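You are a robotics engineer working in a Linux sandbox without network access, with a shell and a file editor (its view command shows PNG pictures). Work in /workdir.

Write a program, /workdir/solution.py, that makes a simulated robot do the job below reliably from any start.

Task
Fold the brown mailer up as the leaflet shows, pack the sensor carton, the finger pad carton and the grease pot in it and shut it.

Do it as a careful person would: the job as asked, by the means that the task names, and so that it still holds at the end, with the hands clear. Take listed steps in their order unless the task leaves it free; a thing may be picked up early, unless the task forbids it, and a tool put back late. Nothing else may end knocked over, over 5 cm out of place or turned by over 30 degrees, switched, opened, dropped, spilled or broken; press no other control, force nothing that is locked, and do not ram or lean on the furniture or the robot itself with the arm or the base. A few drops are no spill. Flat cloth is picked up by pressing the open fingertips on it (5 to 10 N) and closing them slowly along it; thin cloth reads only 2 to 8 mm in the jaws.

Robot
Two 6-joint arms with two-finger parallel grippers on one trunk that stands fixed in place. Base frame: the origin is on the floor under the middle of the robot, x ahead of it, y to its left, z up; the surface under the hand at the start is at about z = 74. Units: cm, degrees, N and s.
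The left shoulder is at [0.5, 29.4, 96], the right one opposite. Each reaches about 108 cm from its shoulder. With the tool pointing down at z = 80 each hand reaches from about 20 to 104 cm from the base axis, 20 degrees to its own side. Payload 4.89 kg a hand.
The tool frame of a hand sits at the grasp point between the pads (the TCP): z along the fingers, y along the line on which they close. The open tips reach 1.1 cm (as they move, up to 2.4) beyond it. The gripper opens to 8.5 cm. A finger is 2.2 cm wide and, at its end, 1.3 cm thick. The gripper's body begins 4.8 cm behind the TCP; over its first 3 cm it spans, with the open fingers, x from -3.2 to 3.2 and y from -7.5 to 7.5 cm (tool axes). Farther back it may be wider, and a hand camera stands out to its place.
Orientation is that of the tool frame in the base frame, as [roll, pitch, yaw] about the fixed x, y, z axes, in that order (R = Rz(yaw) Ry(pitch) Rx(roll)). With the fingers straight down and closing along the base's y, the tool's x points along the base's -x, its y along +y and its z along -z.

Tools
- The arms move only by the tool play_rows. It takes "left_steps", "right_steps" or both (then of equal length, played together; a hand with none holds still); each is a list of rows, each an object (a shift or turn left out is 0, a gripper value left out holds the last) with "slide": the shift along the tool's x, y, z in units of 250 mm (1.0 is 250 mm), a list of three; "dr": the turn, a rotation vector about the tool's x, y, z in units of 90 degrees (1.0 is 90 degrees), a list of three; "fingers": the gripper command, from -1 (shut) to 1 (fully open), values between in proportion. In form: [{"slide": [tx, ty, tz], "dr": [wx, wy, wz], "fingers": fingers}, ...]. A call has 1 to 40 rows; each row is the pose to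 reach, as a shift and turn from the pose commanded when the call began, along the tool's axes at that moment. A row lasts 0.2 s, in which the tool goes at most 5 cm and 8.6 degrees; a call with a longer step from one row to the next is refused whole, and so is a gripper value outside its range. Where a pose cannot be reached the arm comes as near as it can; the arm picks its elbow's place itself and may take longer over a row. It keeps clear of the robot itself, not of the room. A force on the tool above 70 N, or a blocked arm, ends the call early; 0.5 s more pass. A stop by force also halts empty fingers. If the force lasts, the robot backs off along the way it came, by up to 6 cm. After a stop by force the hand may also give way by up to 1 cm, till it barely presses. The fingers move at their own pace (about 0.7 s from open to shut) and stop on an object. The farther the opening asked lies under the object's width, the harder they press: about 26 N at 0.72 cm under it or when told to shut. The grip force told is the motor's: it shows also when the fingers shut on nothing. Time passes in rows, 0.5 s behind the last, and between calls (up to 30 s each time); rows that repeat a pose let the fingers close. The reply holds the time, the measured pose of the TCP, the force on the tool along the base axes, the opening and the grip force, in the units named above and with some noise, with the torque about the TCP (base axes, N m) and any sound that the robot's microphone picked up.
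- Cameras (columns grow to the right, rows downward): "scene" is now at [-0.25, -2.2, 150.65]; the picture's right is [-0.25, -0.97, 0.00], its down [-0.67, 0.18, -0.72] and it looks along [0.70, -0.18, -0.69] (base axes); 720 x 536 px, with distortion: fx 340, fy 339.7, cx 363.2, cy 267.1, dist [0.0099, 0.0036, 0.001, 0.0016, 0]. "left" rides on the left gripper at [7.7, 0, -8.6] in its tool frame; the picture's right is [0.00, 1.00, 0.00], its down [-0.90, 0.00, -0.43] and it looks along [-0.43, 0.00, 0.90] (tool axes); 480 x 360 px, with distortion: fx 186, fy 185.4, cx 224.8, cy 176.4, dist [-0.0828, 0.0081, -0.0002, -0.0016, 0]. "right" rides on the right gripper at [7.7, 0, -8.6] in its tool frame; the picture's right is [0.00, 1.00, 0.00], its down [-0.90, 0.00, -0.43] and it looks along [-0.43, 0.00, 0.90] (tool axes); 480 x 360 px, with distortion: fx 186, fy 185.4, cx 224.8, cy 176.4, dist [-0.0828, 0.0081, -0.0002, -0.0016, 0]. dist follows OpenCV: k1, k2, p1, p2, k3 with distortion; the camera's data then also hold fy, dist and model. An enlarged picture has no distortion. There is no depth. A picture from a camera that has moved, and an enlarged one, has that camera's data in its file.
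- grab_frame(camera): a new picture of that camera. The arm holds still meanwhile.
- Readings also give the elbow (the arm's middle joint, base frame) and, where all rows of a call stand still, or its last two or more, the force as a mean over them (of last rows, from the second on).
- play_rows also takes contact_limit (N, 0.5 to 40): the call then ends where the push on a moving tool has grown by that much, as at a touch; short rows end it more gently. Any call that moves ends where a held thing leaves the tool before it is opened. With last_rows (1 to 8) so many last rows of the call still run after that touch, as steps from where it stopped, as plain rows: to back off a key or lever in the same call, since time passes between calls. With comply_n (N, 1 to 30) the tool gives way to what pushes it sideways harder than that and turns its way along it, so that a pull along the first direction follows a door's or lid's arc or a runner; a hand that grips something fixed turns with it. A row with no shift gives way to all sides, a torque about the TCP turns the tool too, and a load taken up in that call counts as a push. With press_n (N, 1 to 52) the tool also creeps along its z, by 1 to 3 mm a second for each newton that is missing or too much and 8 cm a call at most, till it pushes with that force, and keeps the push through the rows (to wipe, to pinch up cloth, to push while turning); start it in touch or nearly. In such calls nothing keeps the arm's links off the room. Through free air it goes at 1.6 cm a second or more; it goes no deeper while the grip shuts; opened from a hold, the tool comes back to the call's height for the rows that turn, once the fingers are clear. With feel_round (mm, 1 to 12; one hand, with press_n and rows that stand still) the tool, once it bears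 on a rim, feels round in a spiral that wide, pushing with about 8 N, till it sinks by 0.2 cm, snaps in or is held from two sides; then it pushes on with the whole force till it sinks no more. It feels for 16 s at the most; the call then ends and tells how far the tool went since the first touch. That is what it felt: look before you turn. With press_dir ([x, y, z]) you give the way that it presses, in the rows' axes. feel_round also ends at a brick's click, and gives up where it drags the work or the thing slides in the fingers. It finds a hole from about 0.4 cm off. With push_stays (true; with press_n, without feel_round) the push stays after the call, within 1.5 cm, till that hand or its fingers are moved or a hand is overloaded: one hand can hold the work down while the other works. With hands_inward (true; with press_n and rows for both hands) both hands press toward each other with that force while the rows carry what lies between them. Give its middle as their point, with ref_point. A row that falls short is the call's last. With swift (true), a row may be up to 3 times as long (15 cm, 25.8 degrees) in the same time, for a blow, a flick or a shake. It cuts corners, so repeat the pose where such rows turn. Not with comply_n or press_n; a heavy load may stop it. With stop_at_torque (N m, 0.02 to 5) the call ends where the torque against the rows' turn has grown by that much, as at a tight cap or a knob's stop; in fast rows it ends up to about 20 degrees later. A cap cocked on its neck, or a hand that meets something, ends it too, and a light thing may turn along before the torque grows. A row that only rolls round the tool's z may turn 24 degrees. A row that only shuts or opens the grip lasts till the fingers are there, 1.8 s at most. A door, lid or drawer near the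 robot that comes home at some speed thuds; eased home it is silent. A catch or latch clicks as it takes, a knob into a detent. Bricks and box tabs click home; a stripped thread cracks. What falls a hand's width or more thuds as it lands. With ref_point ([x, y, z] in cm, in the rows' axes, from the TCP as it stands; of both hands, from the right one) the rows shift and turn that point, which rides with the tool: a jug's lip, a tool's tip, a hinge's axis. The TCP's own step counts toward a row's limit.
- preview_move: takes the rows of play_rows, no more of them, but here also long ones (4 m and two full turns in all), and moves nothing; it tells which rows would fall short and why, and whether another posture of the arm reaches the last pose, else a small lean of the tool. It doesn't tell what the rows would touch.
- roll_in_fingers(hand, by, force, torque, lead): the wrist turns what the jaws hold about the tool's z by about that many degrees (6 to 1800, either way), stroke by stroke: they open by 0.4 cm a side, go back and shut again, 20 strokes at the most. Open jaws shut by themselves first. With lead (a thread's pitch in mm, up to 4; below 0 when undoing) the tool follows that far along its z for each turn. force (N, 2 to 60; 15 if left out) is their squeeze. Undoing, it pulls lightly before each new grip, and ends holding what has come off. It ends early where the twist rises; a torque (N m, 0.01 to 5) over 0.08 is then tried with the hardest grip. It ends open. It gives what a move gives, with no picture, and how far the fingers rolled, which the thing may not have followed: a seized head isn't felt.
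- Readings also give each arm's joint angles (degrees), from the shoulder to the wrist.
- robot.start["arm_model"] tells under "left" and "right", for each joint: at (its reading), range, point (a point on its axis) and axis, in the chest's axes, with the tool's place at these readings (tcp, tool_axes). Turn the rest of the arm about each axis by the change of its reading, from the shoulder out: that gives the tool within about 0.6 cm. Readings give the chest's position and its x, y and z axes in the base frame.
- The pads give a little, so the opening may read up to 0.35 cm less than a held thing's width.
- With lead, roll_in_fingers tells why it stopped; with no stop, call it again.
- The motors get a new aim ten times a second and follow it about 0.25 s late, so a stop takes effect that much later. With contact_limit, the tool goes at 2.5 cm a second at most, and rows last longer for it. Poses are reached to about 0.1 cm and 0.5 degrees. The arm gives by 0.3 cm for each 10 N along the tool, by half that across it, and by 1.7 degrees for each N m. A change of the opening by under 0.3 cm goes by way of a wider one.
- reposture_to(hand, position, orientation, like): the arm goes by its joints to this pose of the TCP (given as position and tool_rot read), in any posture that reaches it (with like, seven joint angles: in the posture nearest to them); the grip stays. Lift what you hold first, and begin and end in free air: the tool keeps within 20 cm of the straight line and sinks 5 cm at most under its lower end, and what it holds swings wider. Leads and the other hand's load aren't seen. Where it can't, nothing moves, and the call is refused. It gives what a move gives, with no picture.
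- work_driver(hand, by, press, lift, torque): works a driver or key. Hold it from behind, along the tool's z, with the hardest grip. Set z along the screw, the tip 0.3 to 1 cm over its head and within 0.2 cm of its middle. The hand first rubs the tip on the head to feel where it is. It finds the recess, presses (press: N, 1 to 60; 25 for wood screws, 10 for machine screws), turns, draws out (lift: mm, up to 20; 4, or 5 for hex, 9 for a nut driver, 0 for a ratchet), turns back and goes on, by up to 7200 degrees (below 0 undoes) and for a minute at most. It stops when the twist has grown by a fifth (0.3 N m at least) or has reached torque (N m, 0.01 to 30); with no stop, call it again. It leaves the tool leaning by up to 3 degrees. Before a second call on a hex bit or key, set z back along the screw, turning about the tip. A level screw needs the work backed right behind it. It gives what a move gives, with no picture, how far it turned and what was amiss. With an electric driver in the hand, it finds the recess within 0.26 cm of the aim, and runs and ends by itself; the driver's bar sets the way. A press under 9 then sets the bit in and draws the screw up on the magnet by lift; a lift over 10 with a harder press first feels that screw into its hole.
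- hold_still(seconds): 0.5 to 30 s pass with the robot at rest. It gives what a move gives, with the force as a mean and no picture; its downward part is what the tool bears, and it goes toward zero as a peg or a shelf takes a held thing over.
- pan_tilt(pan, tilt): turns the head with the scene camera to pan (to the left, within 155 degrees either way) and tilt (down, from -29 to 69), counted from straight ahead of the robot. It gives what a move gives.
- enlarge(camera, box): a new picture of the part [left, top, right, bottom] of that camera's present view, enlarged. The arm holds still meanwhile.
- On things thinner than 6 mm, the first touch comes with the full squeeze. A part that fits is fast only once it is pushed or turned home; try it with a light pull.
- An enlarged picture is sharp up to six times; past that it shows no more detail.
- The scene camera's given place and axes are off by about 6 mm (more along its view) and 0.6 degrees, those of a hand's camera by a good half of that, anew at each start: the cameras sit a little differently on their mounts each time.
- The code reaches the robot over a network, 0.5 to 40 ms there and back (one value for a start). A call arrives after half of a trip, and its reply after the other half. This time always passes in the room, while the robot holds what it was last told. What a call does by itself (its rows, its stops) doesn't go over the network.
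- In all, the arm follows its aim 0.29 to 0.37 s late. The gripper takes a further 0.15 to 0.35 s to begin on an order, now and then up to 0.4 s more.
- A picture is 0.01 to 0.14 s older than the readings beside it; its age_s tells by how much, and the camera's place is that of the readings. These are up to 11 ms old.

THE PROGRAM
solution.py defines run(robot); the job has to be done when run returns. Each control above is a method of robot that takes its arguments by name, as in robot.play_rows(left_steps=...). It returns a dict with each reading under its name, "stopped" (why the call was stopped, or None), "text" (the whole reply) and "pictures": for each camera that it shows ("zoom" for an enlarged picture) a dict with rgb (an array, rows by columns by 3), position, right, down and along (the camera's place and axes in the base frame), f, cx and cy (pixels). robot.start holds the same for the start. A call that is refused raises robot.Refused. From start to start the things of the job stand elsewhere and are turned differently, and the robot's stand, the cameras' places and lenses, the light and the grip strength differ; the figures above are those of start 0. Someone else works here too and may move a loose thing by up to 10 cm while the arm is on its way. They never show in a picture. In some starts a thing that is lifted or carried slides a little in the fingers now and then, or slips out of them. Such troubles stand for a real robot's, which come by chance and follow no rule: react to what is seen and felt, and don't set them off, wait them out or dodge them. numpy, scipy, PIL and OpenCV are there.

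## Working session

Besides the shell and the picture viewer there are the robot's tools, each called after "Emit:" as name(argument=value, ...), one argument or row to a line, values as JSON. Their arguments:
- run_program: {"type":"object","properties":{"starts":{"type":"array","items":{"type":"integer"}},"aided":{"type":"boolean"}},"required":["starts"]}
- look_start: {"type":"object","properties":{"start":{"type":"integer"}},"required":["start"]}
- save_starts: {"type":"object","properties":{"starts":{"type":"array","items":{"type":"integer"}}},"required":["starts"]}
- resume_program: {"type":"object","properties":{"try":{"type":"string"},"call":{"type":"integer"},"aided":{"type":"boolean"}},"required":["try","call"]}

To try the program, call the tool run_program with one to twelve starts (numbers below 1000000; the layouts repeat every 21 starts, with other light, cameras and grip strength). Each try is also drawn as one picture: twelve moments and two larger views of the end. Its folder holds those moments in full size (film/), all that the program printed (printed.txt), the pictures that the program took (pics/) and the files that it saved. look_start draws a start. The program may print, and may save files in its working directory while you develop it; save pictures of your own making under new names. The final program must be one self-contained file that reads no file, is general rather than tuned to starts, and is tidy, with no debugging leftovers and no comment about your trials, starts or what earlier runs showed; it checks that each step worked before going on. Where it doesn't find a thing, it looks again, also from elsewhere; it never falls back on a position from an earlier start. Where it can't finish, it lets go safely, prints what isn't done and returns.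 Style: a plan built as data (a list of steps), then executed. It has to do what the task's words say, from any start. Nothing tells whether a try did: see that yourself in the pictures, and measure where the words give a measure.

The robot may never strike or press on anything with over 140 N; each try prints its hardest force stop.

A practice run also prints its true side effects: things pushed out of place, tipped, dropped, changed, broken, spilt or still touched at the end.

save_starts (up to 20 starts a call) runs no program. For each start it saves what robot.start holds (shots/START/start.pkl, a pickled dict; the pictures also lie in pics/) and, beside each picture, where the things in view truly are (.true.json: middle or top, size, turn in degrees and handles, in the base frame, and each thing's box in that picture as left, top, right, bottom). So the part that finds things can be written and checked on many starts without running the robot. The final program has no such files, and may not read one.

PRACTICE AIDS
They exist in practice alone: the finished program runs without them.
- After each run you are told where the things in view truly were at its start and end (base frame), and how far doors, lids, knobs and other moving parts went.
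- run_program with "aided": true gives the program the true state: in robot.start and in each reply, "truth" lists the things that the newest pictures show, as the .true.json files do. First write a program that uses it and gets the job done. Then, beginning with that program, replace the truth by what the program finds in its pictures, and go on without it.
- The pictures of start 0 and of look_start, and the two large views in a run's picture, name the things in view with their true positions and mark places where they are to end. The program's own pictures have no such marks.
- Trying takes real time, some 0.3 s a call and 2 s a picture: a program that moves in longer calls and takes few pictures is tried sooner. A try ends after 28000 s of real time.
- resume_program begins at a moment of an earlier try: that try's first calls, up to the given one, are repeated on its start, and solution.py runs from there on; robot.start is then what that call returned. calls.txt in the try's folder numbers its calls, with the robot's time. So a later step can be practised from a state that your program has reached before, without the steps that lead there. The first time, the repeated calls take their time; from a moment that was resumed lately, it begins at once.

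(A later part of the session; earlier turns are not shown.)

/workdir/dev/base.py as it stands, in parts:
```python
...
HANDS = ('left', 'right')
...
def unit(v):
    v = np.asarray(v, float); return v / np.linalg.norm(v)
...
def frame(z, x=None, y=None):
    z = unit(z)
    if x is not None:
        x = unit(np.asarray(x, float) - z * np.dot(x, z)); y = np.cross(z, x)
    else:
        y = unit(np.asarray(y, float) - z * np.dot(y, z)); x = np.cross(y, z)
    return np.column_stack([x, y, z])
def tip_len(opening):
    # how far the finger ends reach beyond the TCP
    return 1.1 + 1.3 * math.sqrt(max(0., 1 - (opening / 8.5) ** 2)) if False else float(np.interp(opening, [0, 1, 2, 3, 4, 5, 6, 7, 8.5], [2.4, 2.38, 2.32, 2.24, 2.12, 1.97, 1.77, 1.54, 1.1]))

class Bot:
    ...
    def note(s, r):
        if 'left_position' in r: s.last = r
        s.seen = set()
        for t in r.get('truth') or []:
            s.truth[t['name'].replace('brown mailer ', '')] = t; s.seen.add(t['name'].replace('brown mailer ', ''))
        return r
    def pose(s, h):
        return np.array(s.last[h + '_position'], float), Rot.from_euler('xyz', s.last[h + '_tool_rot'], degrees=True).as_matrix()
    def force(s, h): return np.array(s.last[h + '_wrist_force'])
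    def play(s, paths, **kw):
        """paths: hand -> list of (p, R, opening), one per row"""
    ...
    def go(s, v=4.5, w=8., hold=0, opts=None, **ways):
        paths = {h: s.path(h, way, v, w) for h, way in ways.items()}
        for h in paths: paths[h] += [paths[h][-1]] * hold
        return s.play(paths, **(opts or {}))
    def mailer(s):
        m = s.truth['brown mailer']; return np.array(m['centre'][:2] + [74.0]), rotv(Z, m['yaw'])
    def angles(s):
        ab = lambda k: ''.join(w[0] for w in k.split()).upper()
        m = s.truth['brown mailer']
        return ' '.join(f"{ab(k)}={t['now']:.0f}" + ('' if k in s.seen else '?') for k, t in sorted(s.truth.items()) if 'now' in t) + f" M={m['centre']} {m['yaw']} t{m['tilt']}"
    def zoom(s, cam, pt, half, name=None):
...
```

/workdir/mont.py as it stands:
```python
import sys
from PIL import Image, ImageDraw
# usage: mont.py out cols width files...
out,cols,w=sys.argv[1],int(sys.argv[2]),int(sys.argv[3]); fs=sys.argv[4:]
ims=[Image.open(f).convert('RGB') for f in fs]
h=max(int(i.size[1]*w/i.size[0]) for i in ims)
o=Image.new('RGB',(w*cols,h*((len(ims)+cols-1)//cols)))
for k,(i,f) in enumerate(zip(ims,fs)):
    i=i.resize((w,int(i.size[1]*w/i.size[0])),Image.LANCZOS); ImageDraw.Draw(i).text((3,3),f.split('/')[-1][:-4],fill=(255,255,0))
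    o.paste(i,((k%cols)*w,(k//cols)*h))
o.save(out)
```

View /workdir/v.png

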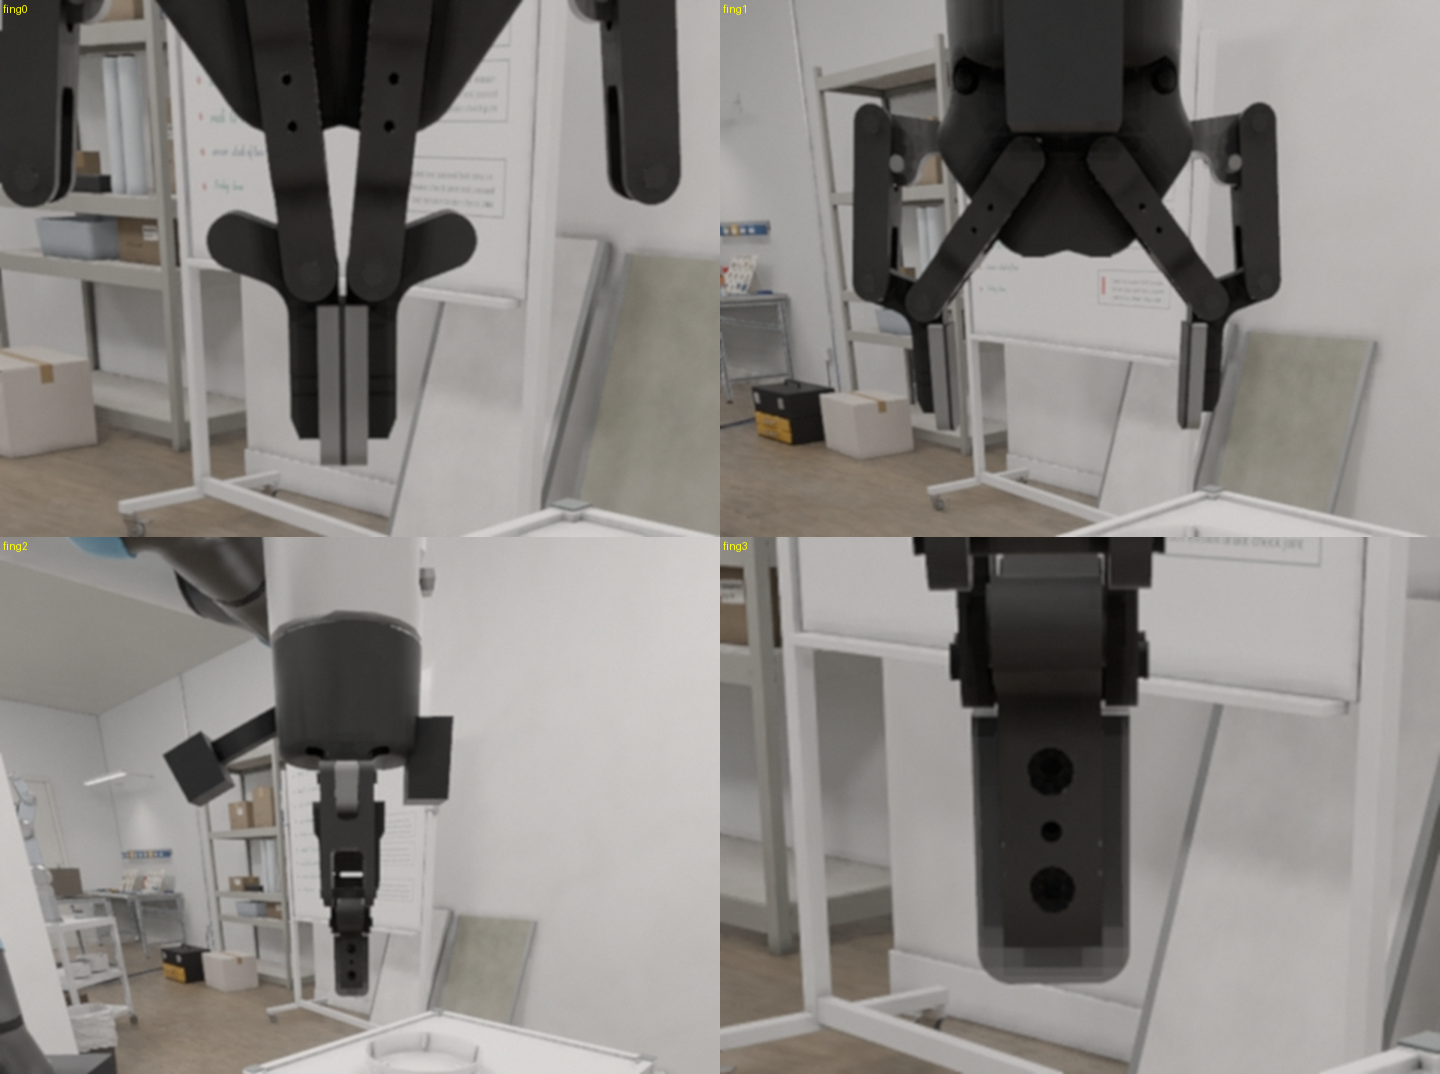

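View /workdir/v2.png

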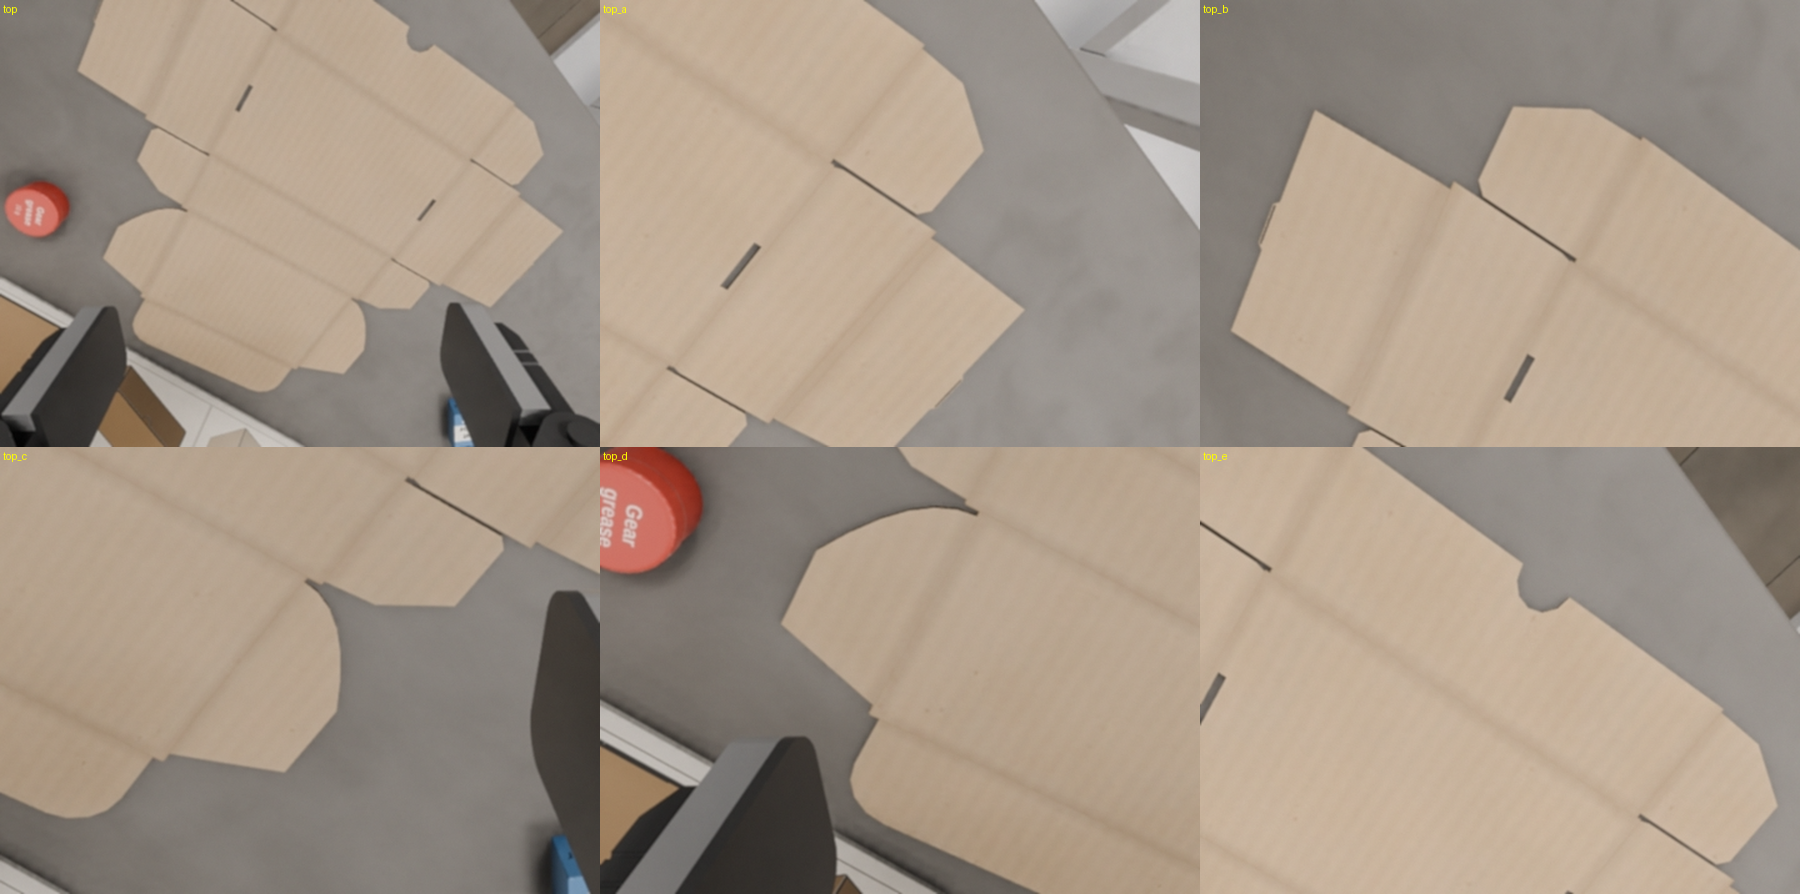

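```bash
cd /workdir; ls runs/003_start10/pics | head -40 | tr '\n' ' '; cat > rect.py <<'E'
import json,numpy as np,cv2
from PIL import Image
def load(f):
    c=json.load(open(f+'.json')); c['rgb']=np.array(Image.open(f+'.png').convert('RGB')); return c
def proj(c,P):
    d=P-np.array(c['position']); z=d@np.array(c['along']); x=d@np.array(c['right'])/z; y=d@np.array(c['down'])/z
    if c.get('dist') is not None:
        k1,k2,p1,p2,k3=c['dist']; r2=x*x+y*y; g=1+k1*r2+k2*r2**2+k3*r2**3
        x,y=x*g+2*p1*x*y+p2*(r2+2*x*x), y*g+p1*(r2+2*y*y)+2*p2*x*y
    return np.stack([c['cx']+c['f']*x,c['cy']+c.get('fy',c['f'])*y],-1)
if __name__=='__main__':
    a=np.radians(-122); M=np.array([[np.cos(a),-np.sin(a),0],[np.sin(a),np.cos(a),0],[0,0,1]]); c0=np.array([66.2,-15.5,74.15])
    S=36
    u=np.arange(-21,21,1/S); v=np.arange(26,-12,-1/S); U,V=np.meshgrid(u,v)
    P=np.stack([U,V,0*U],-1)@M.T+c0
    import glob
    out=np.zeros(U.shape+(3,),np.uint8)
    for f in sorted(glob.glob('runs/003_start10/pics/*zoom.png'))[:6]:
        c=load(f[:-4]); q=proj(c,P).astype(np.float32)
        im=cv2.remap(c['rgb'],q[...,0],q[...,1],cv2.INTER_LINEAR); ok=(q[...,0]>1)&(q[...,0]<718)&(q[...,1]>1)&(q[...,1]<538)
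        out[ok]=im[ok]
    Image.fromarray(out).save('rect_raw.png')
    for k in range(-20,21,2): cv2.line(out,((k+21)*S,0),((k+21)*S,out.shape[0]),(0,0,255),1); cv2.putText(out,str(k),((k+21)*S+2,12),0,.45,(255,255,0))
    for k in range(-10,26,2): cv2.line(out,(0,(26-k)*S),(out.shape[1],(26-k)*S),(0,0,255),1); cv2.putText(out,str(k),(2,(26-k)*S-2),0,.45,(255,255,0))
    Image.fromarray(out).save('v.png')
    im=np.array(Image.open('rect_raw.png')).astype(float)
    m=((im[...,0]-im[...,2])>22).astype(np.uint8)
    cs,_=cv2.findContours(m,cv2.RETR_CCOMP,cv2.CHAIN_APPROX_NONE)
    for c in sorted(cs,key=cv2.contourArea)[::-1][:4]:
        p=cv2.approxPolyDP(c,2.5,True)[:,0]; print([(round(float(x/S-21),2),round(float(26-y/S),2)) for x,y in p])
E
python3 rect.py
```

```text
000_left.json 000_left.png 000_right.json 000_right.png 000_scene.json 000_scene.png 002_right.json 002_right.png 003_zoom.json 003_zoom.png 004_right.json 004_right.png 005_zoom.json 005_zoom.png 006_right.json 006_right.png 007_zoom.json 007_zoom.png 008_right.json 008_right.png 009_zoom.json 009_zoom.png 010_right.json 010_right.png 011_zoom.json 011_zoom.png 012_right.json 012_right.png 013_zoom.json 013_zoom.png 016_right.json 016_right.png 017_zoom.json 017_zoom.png 019_right.json 019_right.png 020_zoom.json 020_zoom.png 023_right.json 023_right.png [(6.81, 25.28), (6.03, 25.42), (-1.11, 25.33), (-7.03, 21.64), (-3.61, 15.94), (-0.25, 18.0), (5.5, 7.53), (-14.33, -4.92), (-13.83, -4.97), (-13.69, -5.25), (-12.58, -5.31), (-12.97, -5.75), (-12.94, -8.56), (-10.36, -10.03), (-8.39, -10.14), (-8.11, -10.31), (-0.64, -10.25), (-0.42, -10.17), (-0.28, -9.67), (0.11, -9.28), (0.56, -9.14), (1.25, -9.33), (1.56, -9.64), (1.81, -10.22), (9.42, -10.17), (9.86, -9.97), (11.69, -9.83), (14.22, -8.31), (14.22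, -5.61), (13.86, -5.03), (14.92, -5.0), (15.14, -4.67), (20.36, -4.33), (20.53, -4.19), (20.5, -0.78), (20.69, -0.44), (20.69, 1.06), (20.47, 1.58), (20.42, 4.97), (15.08, 5.19), (14.83, 5.53), (13.83, 5.53), (13.78, 5.61), (14.14, 6.11), (14.08, 6.72), (8.03, 2.94), (6.19, 6.22), (12.19, 10.0), (11.5, 10.36), (9.5, 10.47), (9.33, 10.67), (9.0, 10.67), (8.86, 10.78), (10.06, 11.19), (11.08, 12.03), (12.44, 13.83), (13.17, 15.22), (13.11, 18.69), (8.81, 20.28), (8.72, 20.67), (8.28, 20.86), (8.28, 22.92), (8.08, 24.03), (7.5, 24.83)]
[(20.44, 20.14), (19.47, 20.19), (19.47, 20.06), (18.53, 19.72), (17.86, 19.03), (17.44, 18.03), (17.08, 16.56), (17.22, 15.5), (17.86, 14.67), (18.42, 14.39), (19.03, 14.31), (18.94, 14.17), (19.94, 14.39), (20.44, 14.75), (20.97, 15.42), (20.97, 19.89)]
[(9.14, 1.25), (9.36, 1.14), (9.36, -0.78), (9.28, -0.86), (9.06, -0.72), (9.03, 1.08)]
[(9.61, -5.06), (9.72, -4.97), (10.0, -5.06)]
```

View /workdir/v.png

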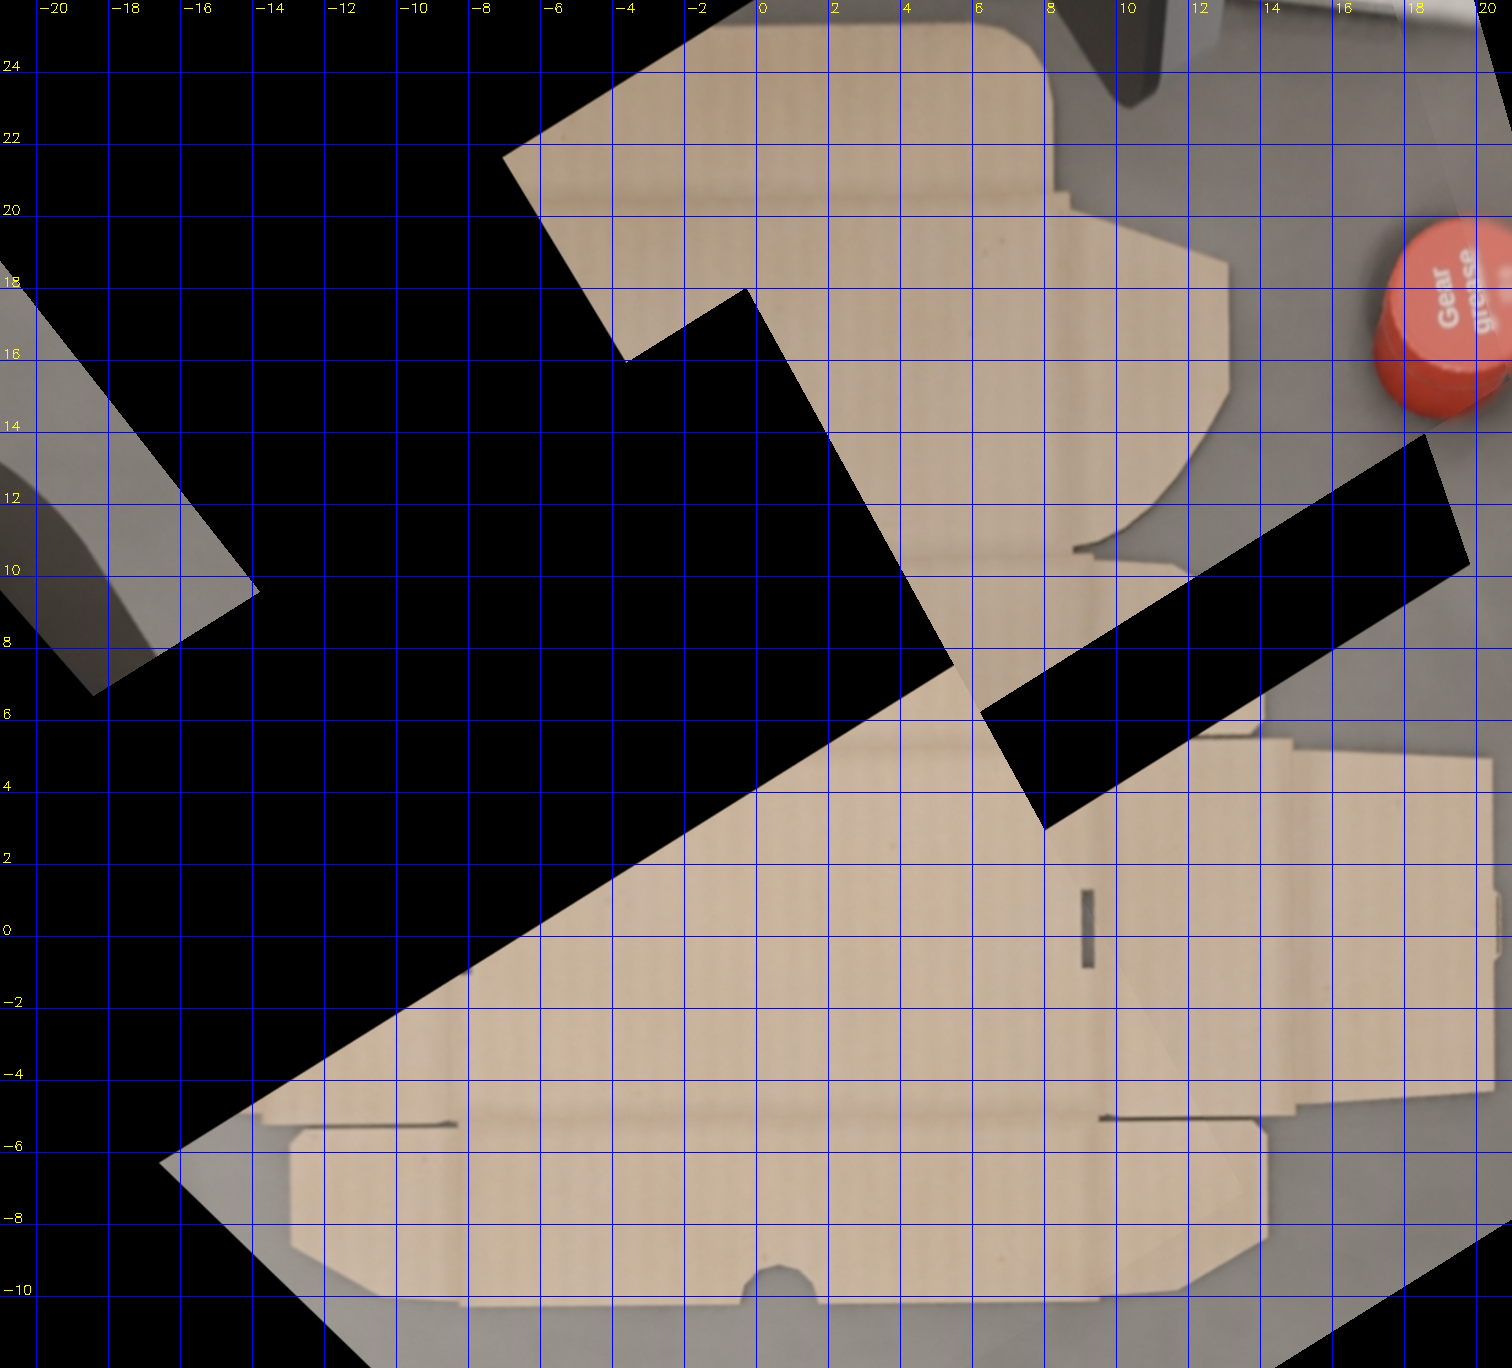

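```bash
cd /workdir; cat >> dev/base.py <<'E'

def tool(F, tip, z, x=None, y=None, o=0., off=(0, 0, 0)):
    """pose whose finger end (plus off, tool axes) is at tip; all in frame F"""
    c, M = F
    R = M @ frame(z, x=x, y=y)
    return (c + M @ np.asarray(tip, float) - R @ (np.array([0, 0, tip_len(o)]) + off), R, o)
def lean(deg, toward):
    """tool axis for a hand whose wrist leans by deg toward a level direction"""
    t = unit(list(toward) + [0]) if len(toward) == 2 else unit(toward); a = math.radians(deg)
    return -(Z * math.cos(a) + t * math.sin(a))
LOG = open('log.txt', 'w')
def log(*a):
    print(*a, file=LOG, flush=True)
def f2(v): return '[' + ' '.join(f'{x:.2f}' for x in v) + ']'
def st(b, F, tag=''):
    c, M = F; out = []
    for h in HANDS:
        p, R = b.pose(h); o = b.last[h + '_opening']
        out.append(f"{h[0]}:{f2(M.T @ (p + R[:, 2] * tip_len(o) - c))} F{f2(M.T @ b.force(h))} o{o:.2f}")
    log(f"#{b.last['t']:.1f} {tag}", *out, b.last['stopped'] or '')
    log('      ', b.angles())
E
cat > dev/e2.py <<'E'
def run(robot):
    b=Bot(robot); F=b.mailer(); c,M=F
    L=lambda u,v,z: tool(F,[u,v,z],lean(25,[-1,0.3]),x=[-1,0,0],off=(1.1,0,0))
    Rr=lambda u,v,z: tool(F,[u,v,z],lean(0,[1,0]),x=[1,0,0])
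    b.go(left=[L(-5,1,20)],right=[Rr(5,-12.5,20)])
    b.go(left=[L(-5,1,1.5)],right=[Rr(5,-12.5,1.5)])
    st(b,F,'above')
    r=b.go(right=[Rr(5,-12.5,-1)],v=.15,opts=dict(contact_limit=3)); st(b,F,'touch R'); log(r['text'])
    r=b.go(left=[L(-5,1,-1)],v=.15,opts=dict(contact_limit=3)); st(b,F,'touch L')
    r=b.go(left=[b.cmd['left']],hold=8,opts=dict(press_n=15,push_stays=True)); st(b,F,'press L'); log(r['text'])
    for z in [0.2,0.1,0.05,0.0,-0.05,-0.1]:
        b.go(right=[Rr(5,-12.5,z)],hold=5); st(b,F,f'z {z}')
    b.go(right=[Rr(5,-12.5,0.03)],hold=2)
    for v in [-11.4,-11.1,-11.0,-10.9,-10.8,-10.7]:
        b.go(right=[Rr(5,v,0.03)],hold=4); st(b,F,f'v {v}')
    b.zoom('scene',c,25,'a')
    for z in [0.3,0.6,1.0]:
        b.go(right=[Rr(5,-10.7+z*z/10,z)],v=.1,hold=4); st(b,F,f'z {z}')
    b.zoom('scene',c,25,'b')
E
./mk dev/base.py dev/e2.py
```

```text
(no output)
```

Emit:
run_program(
  starts=[10],
  aided=true,
)

```text
start 10: the program ran to its end; ended at 43 s after 25 calls; force stops 0; side effects: spares box is still touched; picture: runs/004_start10/film.png
truly, at the start (base frame, cm): brown mailer middle [66.2, -15.5, 74.1], turned -122.0 degrees; sensor carton middle [94.8, -1.0, 75.1], turned -81.0 degrees; brown mailer inside top [66.5, -15.7, 74.2], turned -122.0 degrees; finger pad carton middle [87.6, 19.1, 75.0], turned 163.0 degrees; grease pot middle [69.8, -39.6, 75.2], turned -21.0 degrees; brown mailer right inner wall middle [57.0, -30.2, 74.1], turned to -0.0 degrees (shut 90.0, open 0.0); brown mailer right wall top middle [58.5, -27.8, 74.1], turned to -0.0 degrees (shut 90.0, open 0.0); brown mailer right outer wall middle [60.0, -25.4, 74.1], turned to -0.0 degrees (shut 90.0, open 0.0); brown mailer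 right back ear middle [66.7, -28.9, 74.1], turned to 0.0 degrees (shut 90.0, open 0.0); brown mailer right front ear middle [53.9, -20.9, 74.1], turned to -0.0 degrees (shut 90.0, open 0.0); brown mailer right lid wing middle [73.9, -32.3, 74.1], turned to 0.0 degrees (shut 90.0, open 0.0); brown mailer back wall middle [72.7, -19.6, 74.1], turned to -0.0 degrees (shut 90.0, open 0.0); brown mailer front wall middle [59.7, -11.4, 74.1], turned to 0.0 degrees (shut 90.0, open 0.0); brown mailer lid middle [79.1, -23.6, 74.1], turned to -0.0 degrees (shut 90.0, open 0.0); brown mailer left front ear middle [65.6, -2.2, 74.1], turned to -0.0 degrees (shut 90.0, open 0.0); brown mailer tuck flap middle [85.3, -27.5, 74.1], turned to -0.0 degrees (shut 90.0, open 0.0)
truly, at the end (base frame, cm): brown mailer middle [66.4, -15.8, 74.1], turned -121.0 degrees; sensor carton middle [94.8, -1.0, 75.1], turned -81.0 degrees; brown mailer inside top [66.7, -16.0, 74.2], turned -121.0 degrees; finger pad carton middle [87.6, 19.1, 75.0], turned 163.0 degrees; grease pot middle [69.8, -39.6, 75.2], turned -21.0 degrees; brown mailer front wall middle [59.8, -11.9, 74.1], turned to 0.0 degrees (shut 90.0, open 0.0); brown mailer left outer wall middle [72.4, -5.8, 74.1], turned to 0.0 degrees (shut 90.0, open 0.0); brown mailer right front ear middle [54.2, -21.4, 74.1], turned to 0.0 degrees (shut 90.0, open 0.0); brown mailer back wall middle [73.0, -19.8, 74.1], turned to 0.0 degrees (shut 90.0, open 0.0); brown mailer left back ear middle [78.5, -10.2, 74.1], turned to 0.0 degrees (shut 90.0, open 0.0); brown mailer left wall top middle [73.8, -3.3, 74.1], turned to -0.0 degrees (shut 90.0, open 0.0); brown mailer left front ear middle [65.6, -2.5, 74.1], turned to 0.0 degrees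 (shut 90.0, open 0.0); brown mailer left inner wall middle [75.2, -1.0, 74.1], turned to -0.0 degrees (shut 90.0, open 0.0); brown mailer right outer wall middle [60.4, -25.8, 74.1], turned to 0.0 degrees (shut 90.0, open 0.0); brown mailer lid middle [79.5, -23.6, 74.1], turned to -0.0 degrees (shut 90.0, open 0.0); brown mailer right wall top middle [58.9, -28.3, 74.1], turned to -0.0 degrees (shut 90.0, open 0.0)
truly, parts that move: brown mailer right inner wall turns from 90 (shut) to 0 (open) degrees: -0 at the start, -0 to -0 on the way, -0 at the end; brown mailer right wall top turns from 90 (shut) to 0 (open) degrees: -0 at the start, -0 to -0 on the way, -0 at the end; brown mailer right outer wall turns from 90 (shut) to 0 (open) degrees: -0 at the start, -0 to -0 on the way, 0 at the end; brown mailer right back ear turns from 90 (shut) to 0 (open) degrees: 0 at the start, 0 to 0 on the way, 0 at the end; brown mailer right front ear turns from 90 (shut) to 0 (open) degrees: -0 at the start, -0 to -0 on the way, 0 at the end; brown mailer right lid wing turns from 90 (shut) to 0 (open) degrees: 0 at the start, 0 to 0 on the way, 0 at the end; brown mailer back wall turns from 90 (shut) to 0 (open) degrees: -0 at the start, -0 to -0 on the way, 0 at the end; brown mailer front wall turns from 90 (shut) to 0 (open) degrees: 0 at the start, 0 to 5.7 on the way, 0 at the end
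```

```bash
cd /workdir; R=$(ls -d runs/* | tail -1); grep -v -E '^(left_|right_|chest|head|left joints|right joints)' $R/log.txt | cut -c1-200; python3 mont.py v.png 2 720 $R/a.png $R/b.png
```

```text
#5.7 above l:[-4.06 0.99 1.89] F[0.38 -0.23 -1.30] o0.01 r:[5.15 -12.62 1.58] F[-0.47 0.18 0.40] o0.00 
       BW=-0 FW=0 LBE=0 LFE=-0 LIW=-0 LLW=0 LOW=-0 LWT=-0 L=-0 RBE=0? RFE=-0 RIW=-0? RLW=0? ROW=-0 RWT=-0? TF=-0? M=[66.2, -15.5, 74.1] -122.0 t0
#8.8 touch R l:[-4.04 1.01 1.89] F[-0.16 -0.69 0.60] o0.01 r:[4.97 -12.41 -0.01] F[-0.28 0.06 0.90] o0.00 stopped in row 13 (right hand): the force on the tool changed by as much as was asked; the com
       BW=-0 FW=0 LBE=0 LFE=-0 LIW=-0 LLW=0 LOW=-0 LWT=-0 L=-0 RBE=0? RFE=-0 RIW=-0? RLW=0? ROW=-0 RWT=-0? TF=-0? M=[66.2, -15.5, 74.1] -122.0 t0
t: 8.8
stopped in row 13 (right hand): the force on the tool changed by as much as was asked; the commanded pose now lies on the row's line, as far along as the tool got
#11.5 touch L l:[-3.98 1.05 0.68] F[0.29 -0.65 2.70] o0.01 r:[4.97 -12.41 -0.01] F[1.01 0.28 -0.40] o0.00 stopped in row 11 (left hand): the force on the tool changed by as much as was asked; the comm
       BW=0 FW=0 LBE=0 LFE=0 LIW=-0 LLW=0 LOW=0 LWT=-0 L=0 RBE=0? RFE=-0 RIW=-0? RLW=0? ROW=0 RWT=-0? TF=-0? M=[66.2, -15.6, 74.1] -122.0 t0
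#13.9 press L l:[-3.98 1.07 0.59] F[-4.93 -2.49 13.10] o0.01 r:[4.97 -12.42 0.01] F[-0.82 -0.39 -0.20] o0.00 
       BW=0 FW=0 LBE=0 LFE=0 LIW=-0 LLW=0 LOW=0 LWT=-0 L=0 RBE=0? RFE=-0 RIW=-0? RLW=0? ROW=0 RWT=-0? TF=-0? M=[66.2, -15.6, 74.1] -122.0 t0
t: 13.9
#15.7 z 0.2 l:[-3.97 1.07 0.59] F[-3.94 -1.99 13.40] o0.01 r:[5.01 -12.54 0.24] F[-0.24 1.14 0.60] o0.00 
       BW=0 FW=0 LBE=0 LFE=0 LIW=-0 LLW=0 LOW=0 LWT=-0 L=0 RBE=0? RFE=-0 RIW=-0? RLW=0? ROW=0 RWT=-0? TF=-0? M=[66.2, -15.6, 74.1] -122.0 t0
#17.6 z 0.1 l:[-3.96 1.08 0.59] F[-4.47 -2.09 13.00] o0.01 r:[5.01 -12.56 0.14] F[-0.05 0.08 0.10] o0.00 
       BW=0 FW=0 LBE=0 LFE=0 LIW=-0 LLW=0 LOW=0 LWT=-0 L=-0 RBE=0? RFE=-0 RIW=-0? RLW=0? ROW=0 RWT=-0? TF=-0? M=[66.2, -15.6, 74.1] -122.0 t0
#19.4 z 0.05 l:[-3.95 1.08 0.59] F[-4.21 -2.51 15.00] o0.01 r:[4.92 -12.56 0.09] F[0.41 -1.04 -0.80] o0.00 
       BW=0 FW=0 LBE=0 LFE=0 LIW=-0 LLW=0 LOW=0 LWT=-0 L=-0 RBE=0? RFE=-0 RIW=-0? RLW=0? ROW=0 RWT=-0? TF=-0? M=[66.2, -15.6, 74.1] -122.0 t0
#21.2 z 0.0 l:[-3.95 1.09 0.59] F[-3.67 -2.06 15.60] o0.01 r:[4.97 -12.56 0.03] F[0.14 -0.03 -0.40] o0.00 
       BW=0 FW=0 LBE=0 LFE=0 LIW=-0 LLW=0 LOW=0 LWT=-0 L=-0 RBE=0? RFE=-0 RIW=-0? RLW=0? ROW=0 RWT=-0? TF=-0? M=[66.2, -15.6, 74.1] -122.0 t0
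#23.0 z -0.05 l:[-3.94 1.09 0.59] F[-3.50 -1.01 16.50] o0.01 r:[4.98 -12.57 0.00] F[-0.14 0.98 1.60] o0.00 
       BW=0 FW=0 LBE=0 LFE=0 LIW=-0 LLW=0 LOW=0 LWT=-0 L=-0 RBE=0? RFE=-0 RIW=-0? RLW=0? ROW=0 RWT=-0? TF=-0? M=[66.2, -15.6, 74.1] -122.0 t0
#24.9 z -0.1 l:[-3.93 1.10 0.59] F[-4.49 -1.87 16.20] o0.01 r:[4.98 -12.57 0.00] F[-0.43 1.26 2.10] o0.00 
       BW=0 FW=0 LBE=0 LFE=0 LIW=-0 LLW=0 LOW=0 LWT=-0 L=-0 RBE=0? RFE=-0 RIW=-0? RLW=0? ROW=0 RWT=-0? TF=-0? M=[66.2, -15.6, 74.1] -122.0 t0
#27.7 v -11.4 l:[-3.92 1.10 0.59] F[-3.45 -2.03 16.50] o0.01 r:[5.04 -11.50 0.02] F[0.08 0.05 -0.50] o0.00 
       BW=0 FW=0 LBE=0 LFE=0 LIW=-0 LLW=0? LOW=0 LWT=-0 L=-0 RBE=0? RFE=-0 RIW=-0? RLW=0? ROW=0 RWT=-0 TF=-0? M=[66.2, -15.6, 74.1] -122.0 t0
#29.3 v -11.1 l:[-3.92 1.10 0.59] F[-2.75 -2.78 16.00] o0.01 r:[5.02 -11.27 0.01] F[0.34 -2.62 0.80] o0.00 
       BW=0 FW=0 LBE=0 LFE=0 LIW=-0 LLW=0? LOW=0 LWT=-0 L=-0 RBE=0? RFE=-0 RIW=-0? RLW=0? ROW=0 RWT=-0 TF=-0? M=[66.2, -15.6, 74.1] -122.0 t0
#30.9 v -11.0 l:[-3.91 1.14 0.59] F[-3.77 -0.94 14.30] o0.01 r:[5.06 -11.14 -0.01] F[1.17 -2.81 0.20] o0.00 
       BW=0 FW=0 LBE=0 LFE=0 LIW=-0 LLW=0? LOW=0 LWT=-0 L=-0 RBE=0? RFE=-0 RIW=-0? RLW=0? ROW=0 RWT=-0 TF=-0? M=[66.2, -15.7, 74.1] -122.0 t0
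#32.6 v -10.9 l:[-3.91 1.15 0.59] F[-2.79 -0.44 15.80] o0.01 r:[5.04 -11.07 0.03] F[2.54 -4.07 0.60] o0.00 
       BW=0 FW=0 LBE=0 LFE=0 LIW=-0 LLW=0? LOW=0 LWT=-0 L=-0 RBE=0? RFE=-0 RIW=-0? RLW=0? ROW=0 RWT=-0 TF=-0? M=[66.2, -15.7, 74.1] -122.0 t0
#34.2 v -10.8 l:[-3.90 1.16 0.59] F[-3.70 -0.31 15.50] o0.01 r:[5.06 -11.06 0.01] F[3.44 -5.51 0.20] o0.00 
       BW=0 FW=0 LBE=0 LFE=0 LIW=-0 LLW=0? LOW=0 LWT=-0 L=-0 RBE=0? RFE=-0 RIW=-0? RLW=0? ROW=0 RWT=-0 TF=-0? M=[66.3, -15.7, 74.1] -122.0 t0
#35.8 v -10.7 l:[-3.89 1.23 0.58] F[-2.58 1.10 15.00] o0.01 r:[5.11 -10.86 0.02] F[1.59 -3.49 -0.60] o0.00 
       BW=0 FW=0 LBE=0 LFE=0 LIW=-0 LLW=0? LOW=0 LWT=-0 L=-0 RBE=0? RFE=0 RIW=-0? RLW=0? ROW=0 RWT=-0 TF=-0? M=[66.3, -15.8, 74.1] -121.0 t0
#38.3 z 0.3 l:[-3.89 1.24 0.58] F[-2.91 0.89 14.90] o0.01 r:[5.10 -10.83 0.23] F[2.52 -2.90 -0.30] o0.00 
       BW=0 FW=2 LBE=0 LFE=0 LIW=-0 LLW=0? LOW=0 LWT=-0 L=-0 RBE=0? RFE=0 RIW=-0? RLW=0? ROW=0 RWT=-0 TF=-0? M=[66.3, -15.8, 74.1] -121.0 t0
#40.5 z 0.6 l:[-3.88 1.24 0.58] F[-3.72 1.80 14.90] o0.01 r:[5.13 -10.79 0.53] F[2.63 -4.02 -0.70] o0.00 
       BW=0 FW=6 LBE=0 LFE=0 LIW=-0 LLW=0? LOW=0 LWT=-0 L=-0 RBE=0? RFE=0 RIW=-0? RLW=0? ROW=0 RWT=-0 TF=-0? M=[66.4, -15.8, 74.1] -121.0 t0
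#42.9 z 1.0 l:[-3.88 1.25 0.58] F[-1.67 1.55 15.70] o0.01 r:[4.97 -10.63 1.03] F[0.21 -0.34 0.00] o0.00 
       BW=0 FW=0 LBE=0 LFE=0 LIW=-0 LLW=0? LOW=0 LWT=-0 L=-0 RBE=0? RFE=0 RIW=-0? RLW=0? ROW=0 RWT=-0 TF=-0? M=[66.4, -15.8, 74.1] -121.0 t0
```

```bash
cd /workdir; cat > dev/e3.py <<'E'
def run(robot):
    b=Bot(robot); F=b.mailer(); c,M=F
    L=lambda u,v,z: tool(F,[u,v,z],lean(25,[0,1]),x=[0,1,0],off=(1.1,0,0),o=8.5)
    def P(phi,r,lam,u=2):
        a=math.radians(phi)
        return tool(F,[u,-5.1-r*math.cos(a),0.03+r*math.sin(a)],lean(lam,[0,-1]),x=[0,-1,0],off=(-1.1,0,0))
    up=lambda t,d:(t[0]+Z*d,t[1],t[2])
    b.go(left=[up(L(0,1.5,0),20)],right=[up(P(0,6.5,0),20)])
    b.go(left=[L(0,1.5,1.)],right=[up(P(0,6.5,0),1)])
    st(b,F,'above')
    r=b.go(left=[L(0,1.5,-1)],v=.15,opts=dict(contact_limit=3)); st(b,F,'touch L')
    r=b.go(left=[b.cmd['left']],hold=8,opts=dict(press_n=25,push_stays=True)); st(b,F,'press L')
    b.go(right=[P(0,6.5,0),P(0,5.5,0)],v=.3,hold=1); st(b,F,'down')
    b.play({'right':[P(0,5.2,0),P(0,4.9,0),P(0,4.85,0),P(4,4.85,4),P(9,4.85,9),P(15,4.85,16),P(22,4.85,23),P(28,4.85,30)]}); st(b,F,'lifted')
    b.zoom('scene',c,20,'a')
    b.go(right=[P(32,4.3,35),P(40,3.8,35)],v=.4,hold=3); st(b,F,'40')
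    b.go(right=[P(25,3.8,35)],v=.4,hold=3); st(b,F,'25')
    b.go(right=[P(15,3.8,25)],v=.4,hold=3); st(b,F,'15')
    for top in [60,90,120,145]:
        b.go(right=[P(a,4,min(35,max(10,100-a))) for a in range(30,top+1,5)],v=.6,hold=4); st(b,F,f'top {top}')
        b.zoom('scene',c,20,f'b{top}')
        for back in range(top-15,20,-15):
            b.go(right=[P(back,4,min(35,max(10,100-back)))],v=.6,hold=2); st(b,F,f'back {back}')
    robot.hold_still(seconds=10); b.go(right=[b.cmd['right']]); st(b,F,'later')
E
./mk dev/base.py dev/e3.py
```

```text
(no output)
```

Emit:
run_program(
  starts=[10],
  aided=true,
)

```text
start 10: the program ran to its end; ended at 72 s after 45 calls; force stops 0; side effects: none; picture: runs/005_start10/film.png
truly, at the start (base frame, cm): brown mailer middle [66.2, -15.5, 74.1], turned -122.0 degrees; sensor carton middle [94.8, -1.0, 75.1], turned -81.0 degrees; brown mailer inside top [66.5, -15.7, 74.2], turned -122.0 degrees; finger pad carton middle [87.6, 19.1, 75.0], turned 163.0 degrees; grease pot middle [69.8, -39.6, 75.2], turned -21.0 degrees; brown mailer right inner wall middle [57.0, -30.2, 74.1], turned to -0.0 degrees (shut 90.0, open 0.0); brown mailer right wall top middle [58.5, -27.8, 74.1], turned to -0.0 degrees (shut 90.0, open 0.0); brown mailer right outer wall middle [60.0, -25.4, 74.1], turned to -0.0 degrees (shut 90.0, open 0.0); brown mailer right back ear middle [66.7, -28.9, 74.1], turned to 0.0 degrees (shut 90.0, open 0.0); brown mailer right front ear middle [53.9, -20.9, 74.1], turned to -0.0 degrees (shut 90.0, open 0.0); brown mailer right lid wing middle [73.9, -32.3, 74.1], turned to 0.0 degrees (shut 90.0, open 0.0); brown mailer back wall middle [72.7, -19.6, 74.1], turned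 to -0.0 degrees (shut 90.0, open 0.0); brown mailer front wall middle [59.7, -11.4, 74.1], turned to 0.0 degrees (shut 90.0, open 0.0); brown mailer lid middle [79.1, -23.6, 74.1], turned to -0.0 degrees (shut 90.0, open 0.0); brown mailer left front ear middle [65.6, -2.2, 74.1], turned to -0.0 degrees (shut 90.0, open 0.0); brown mailer tuck flap middle [85.3, -27.5, 74.1], turned to -0.0 degrees (shut 90.0, open 0.0)
truly, at the end (base frame, cm): brown mailer middle [66.2, -15.5, 74.1], turned -122.0 degrees; sensor carton middle [94.8, -1.0, 75.1], turned -81.0 degrees; brown mailer inside top [66.5, -15.7, 74.2], turned -122.0 degrees; finger pad carton middle [87.6, 19.1, 75.0], turned 163.0 degrees; grease pot middle [69.8, -39.6, 75.2], turned -21.0 degrees; brown mailer front wall middle [59.7, -11.4, 74.1], turned to 0.0 degrees (shut 90.0, open 0.0); brown mailer right front ear middle [53.9, -20.9, 74.1], turned to -0.0 degrees (shut 90.0, open 0.0); brown mailer left front ear middle [65.6, -2.2, 74.1], turned to -0.0 degrees (shut 90.0, open 0.0); brown mailer right outer wall middle [60.0, -25.4, 74.1], turned to -0.0 degrees (shut 90.0, open 0.0); brown mailer right wall top middle [58.5, -27.8, 74.1], turned to -0.0 degrees (shut 90.0, open 0.0); brown mailer left outer wall middle [72.4, -5.6, 74.1], turned to -0.0 degrees (shut 90.0, open 0.0); brown mailer right inner wall middle [57.0, -30.2, 74.1], turned to -0.0 degrees (shut 90.0, open 0.0); brown mailer left wall top middle [73.9, -3.2, 74.1], turned to -0.0 degrees (shut 90.0, open 0.0); brown mailer back wall middle [72.7, -19.6, 74.1], turned to -0.0 degrees (shut 90.0, open 0.0); brown mailer right back ear middle [66.7, -28.9, 74.1], turned to 0.0 degrees (shut 90.0, open 0.0); brown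 mailer left inner wall middle [75.3, -0.8, 74.1], turned to -0.0 degrees (shut 90.0, open 0.0)
truly, parts that move: brown mailer right inner wall turns from 90 (shut) to 0 (open) degrees: -0 at the start, -0 to -0 on the way, -0 at the end; brown mailer right wall top turns from 90 (shut) to 0 (open) degrees: -0 at the start, -0 to -0 on the way, -0 at the end; brown mailer right outer wall turns from 90 (shut) to 0 (open) degrees: -0 at the start, -0 to -0 on the way, -0 at the end; brown mailer right back ear turns from 90 (shut) to 0 (open) degrees: 0 at the start, 0 to 0 on the way, 0 at the end; brown mailer right front ear turns from 90 (shut) to 0 (open) degrees: -0 at the start, -0 to -0 on the way, -0 at the end; brown mailer right lid wing turns from 90 (shut) to 0 (open) degrees: 0 at the start, 0 to 0 on the way, 0 at the end; brown mailer back wall turns from 90 (shut) to 0 (open) degrees: -0 at the start, -0 to -0 on the way, -0 at the end; brown mailer front wall turns from 90 (shut) to 0 (open) degrees: 0 at the start, 0 to 0 on the way, 0 at the end
```

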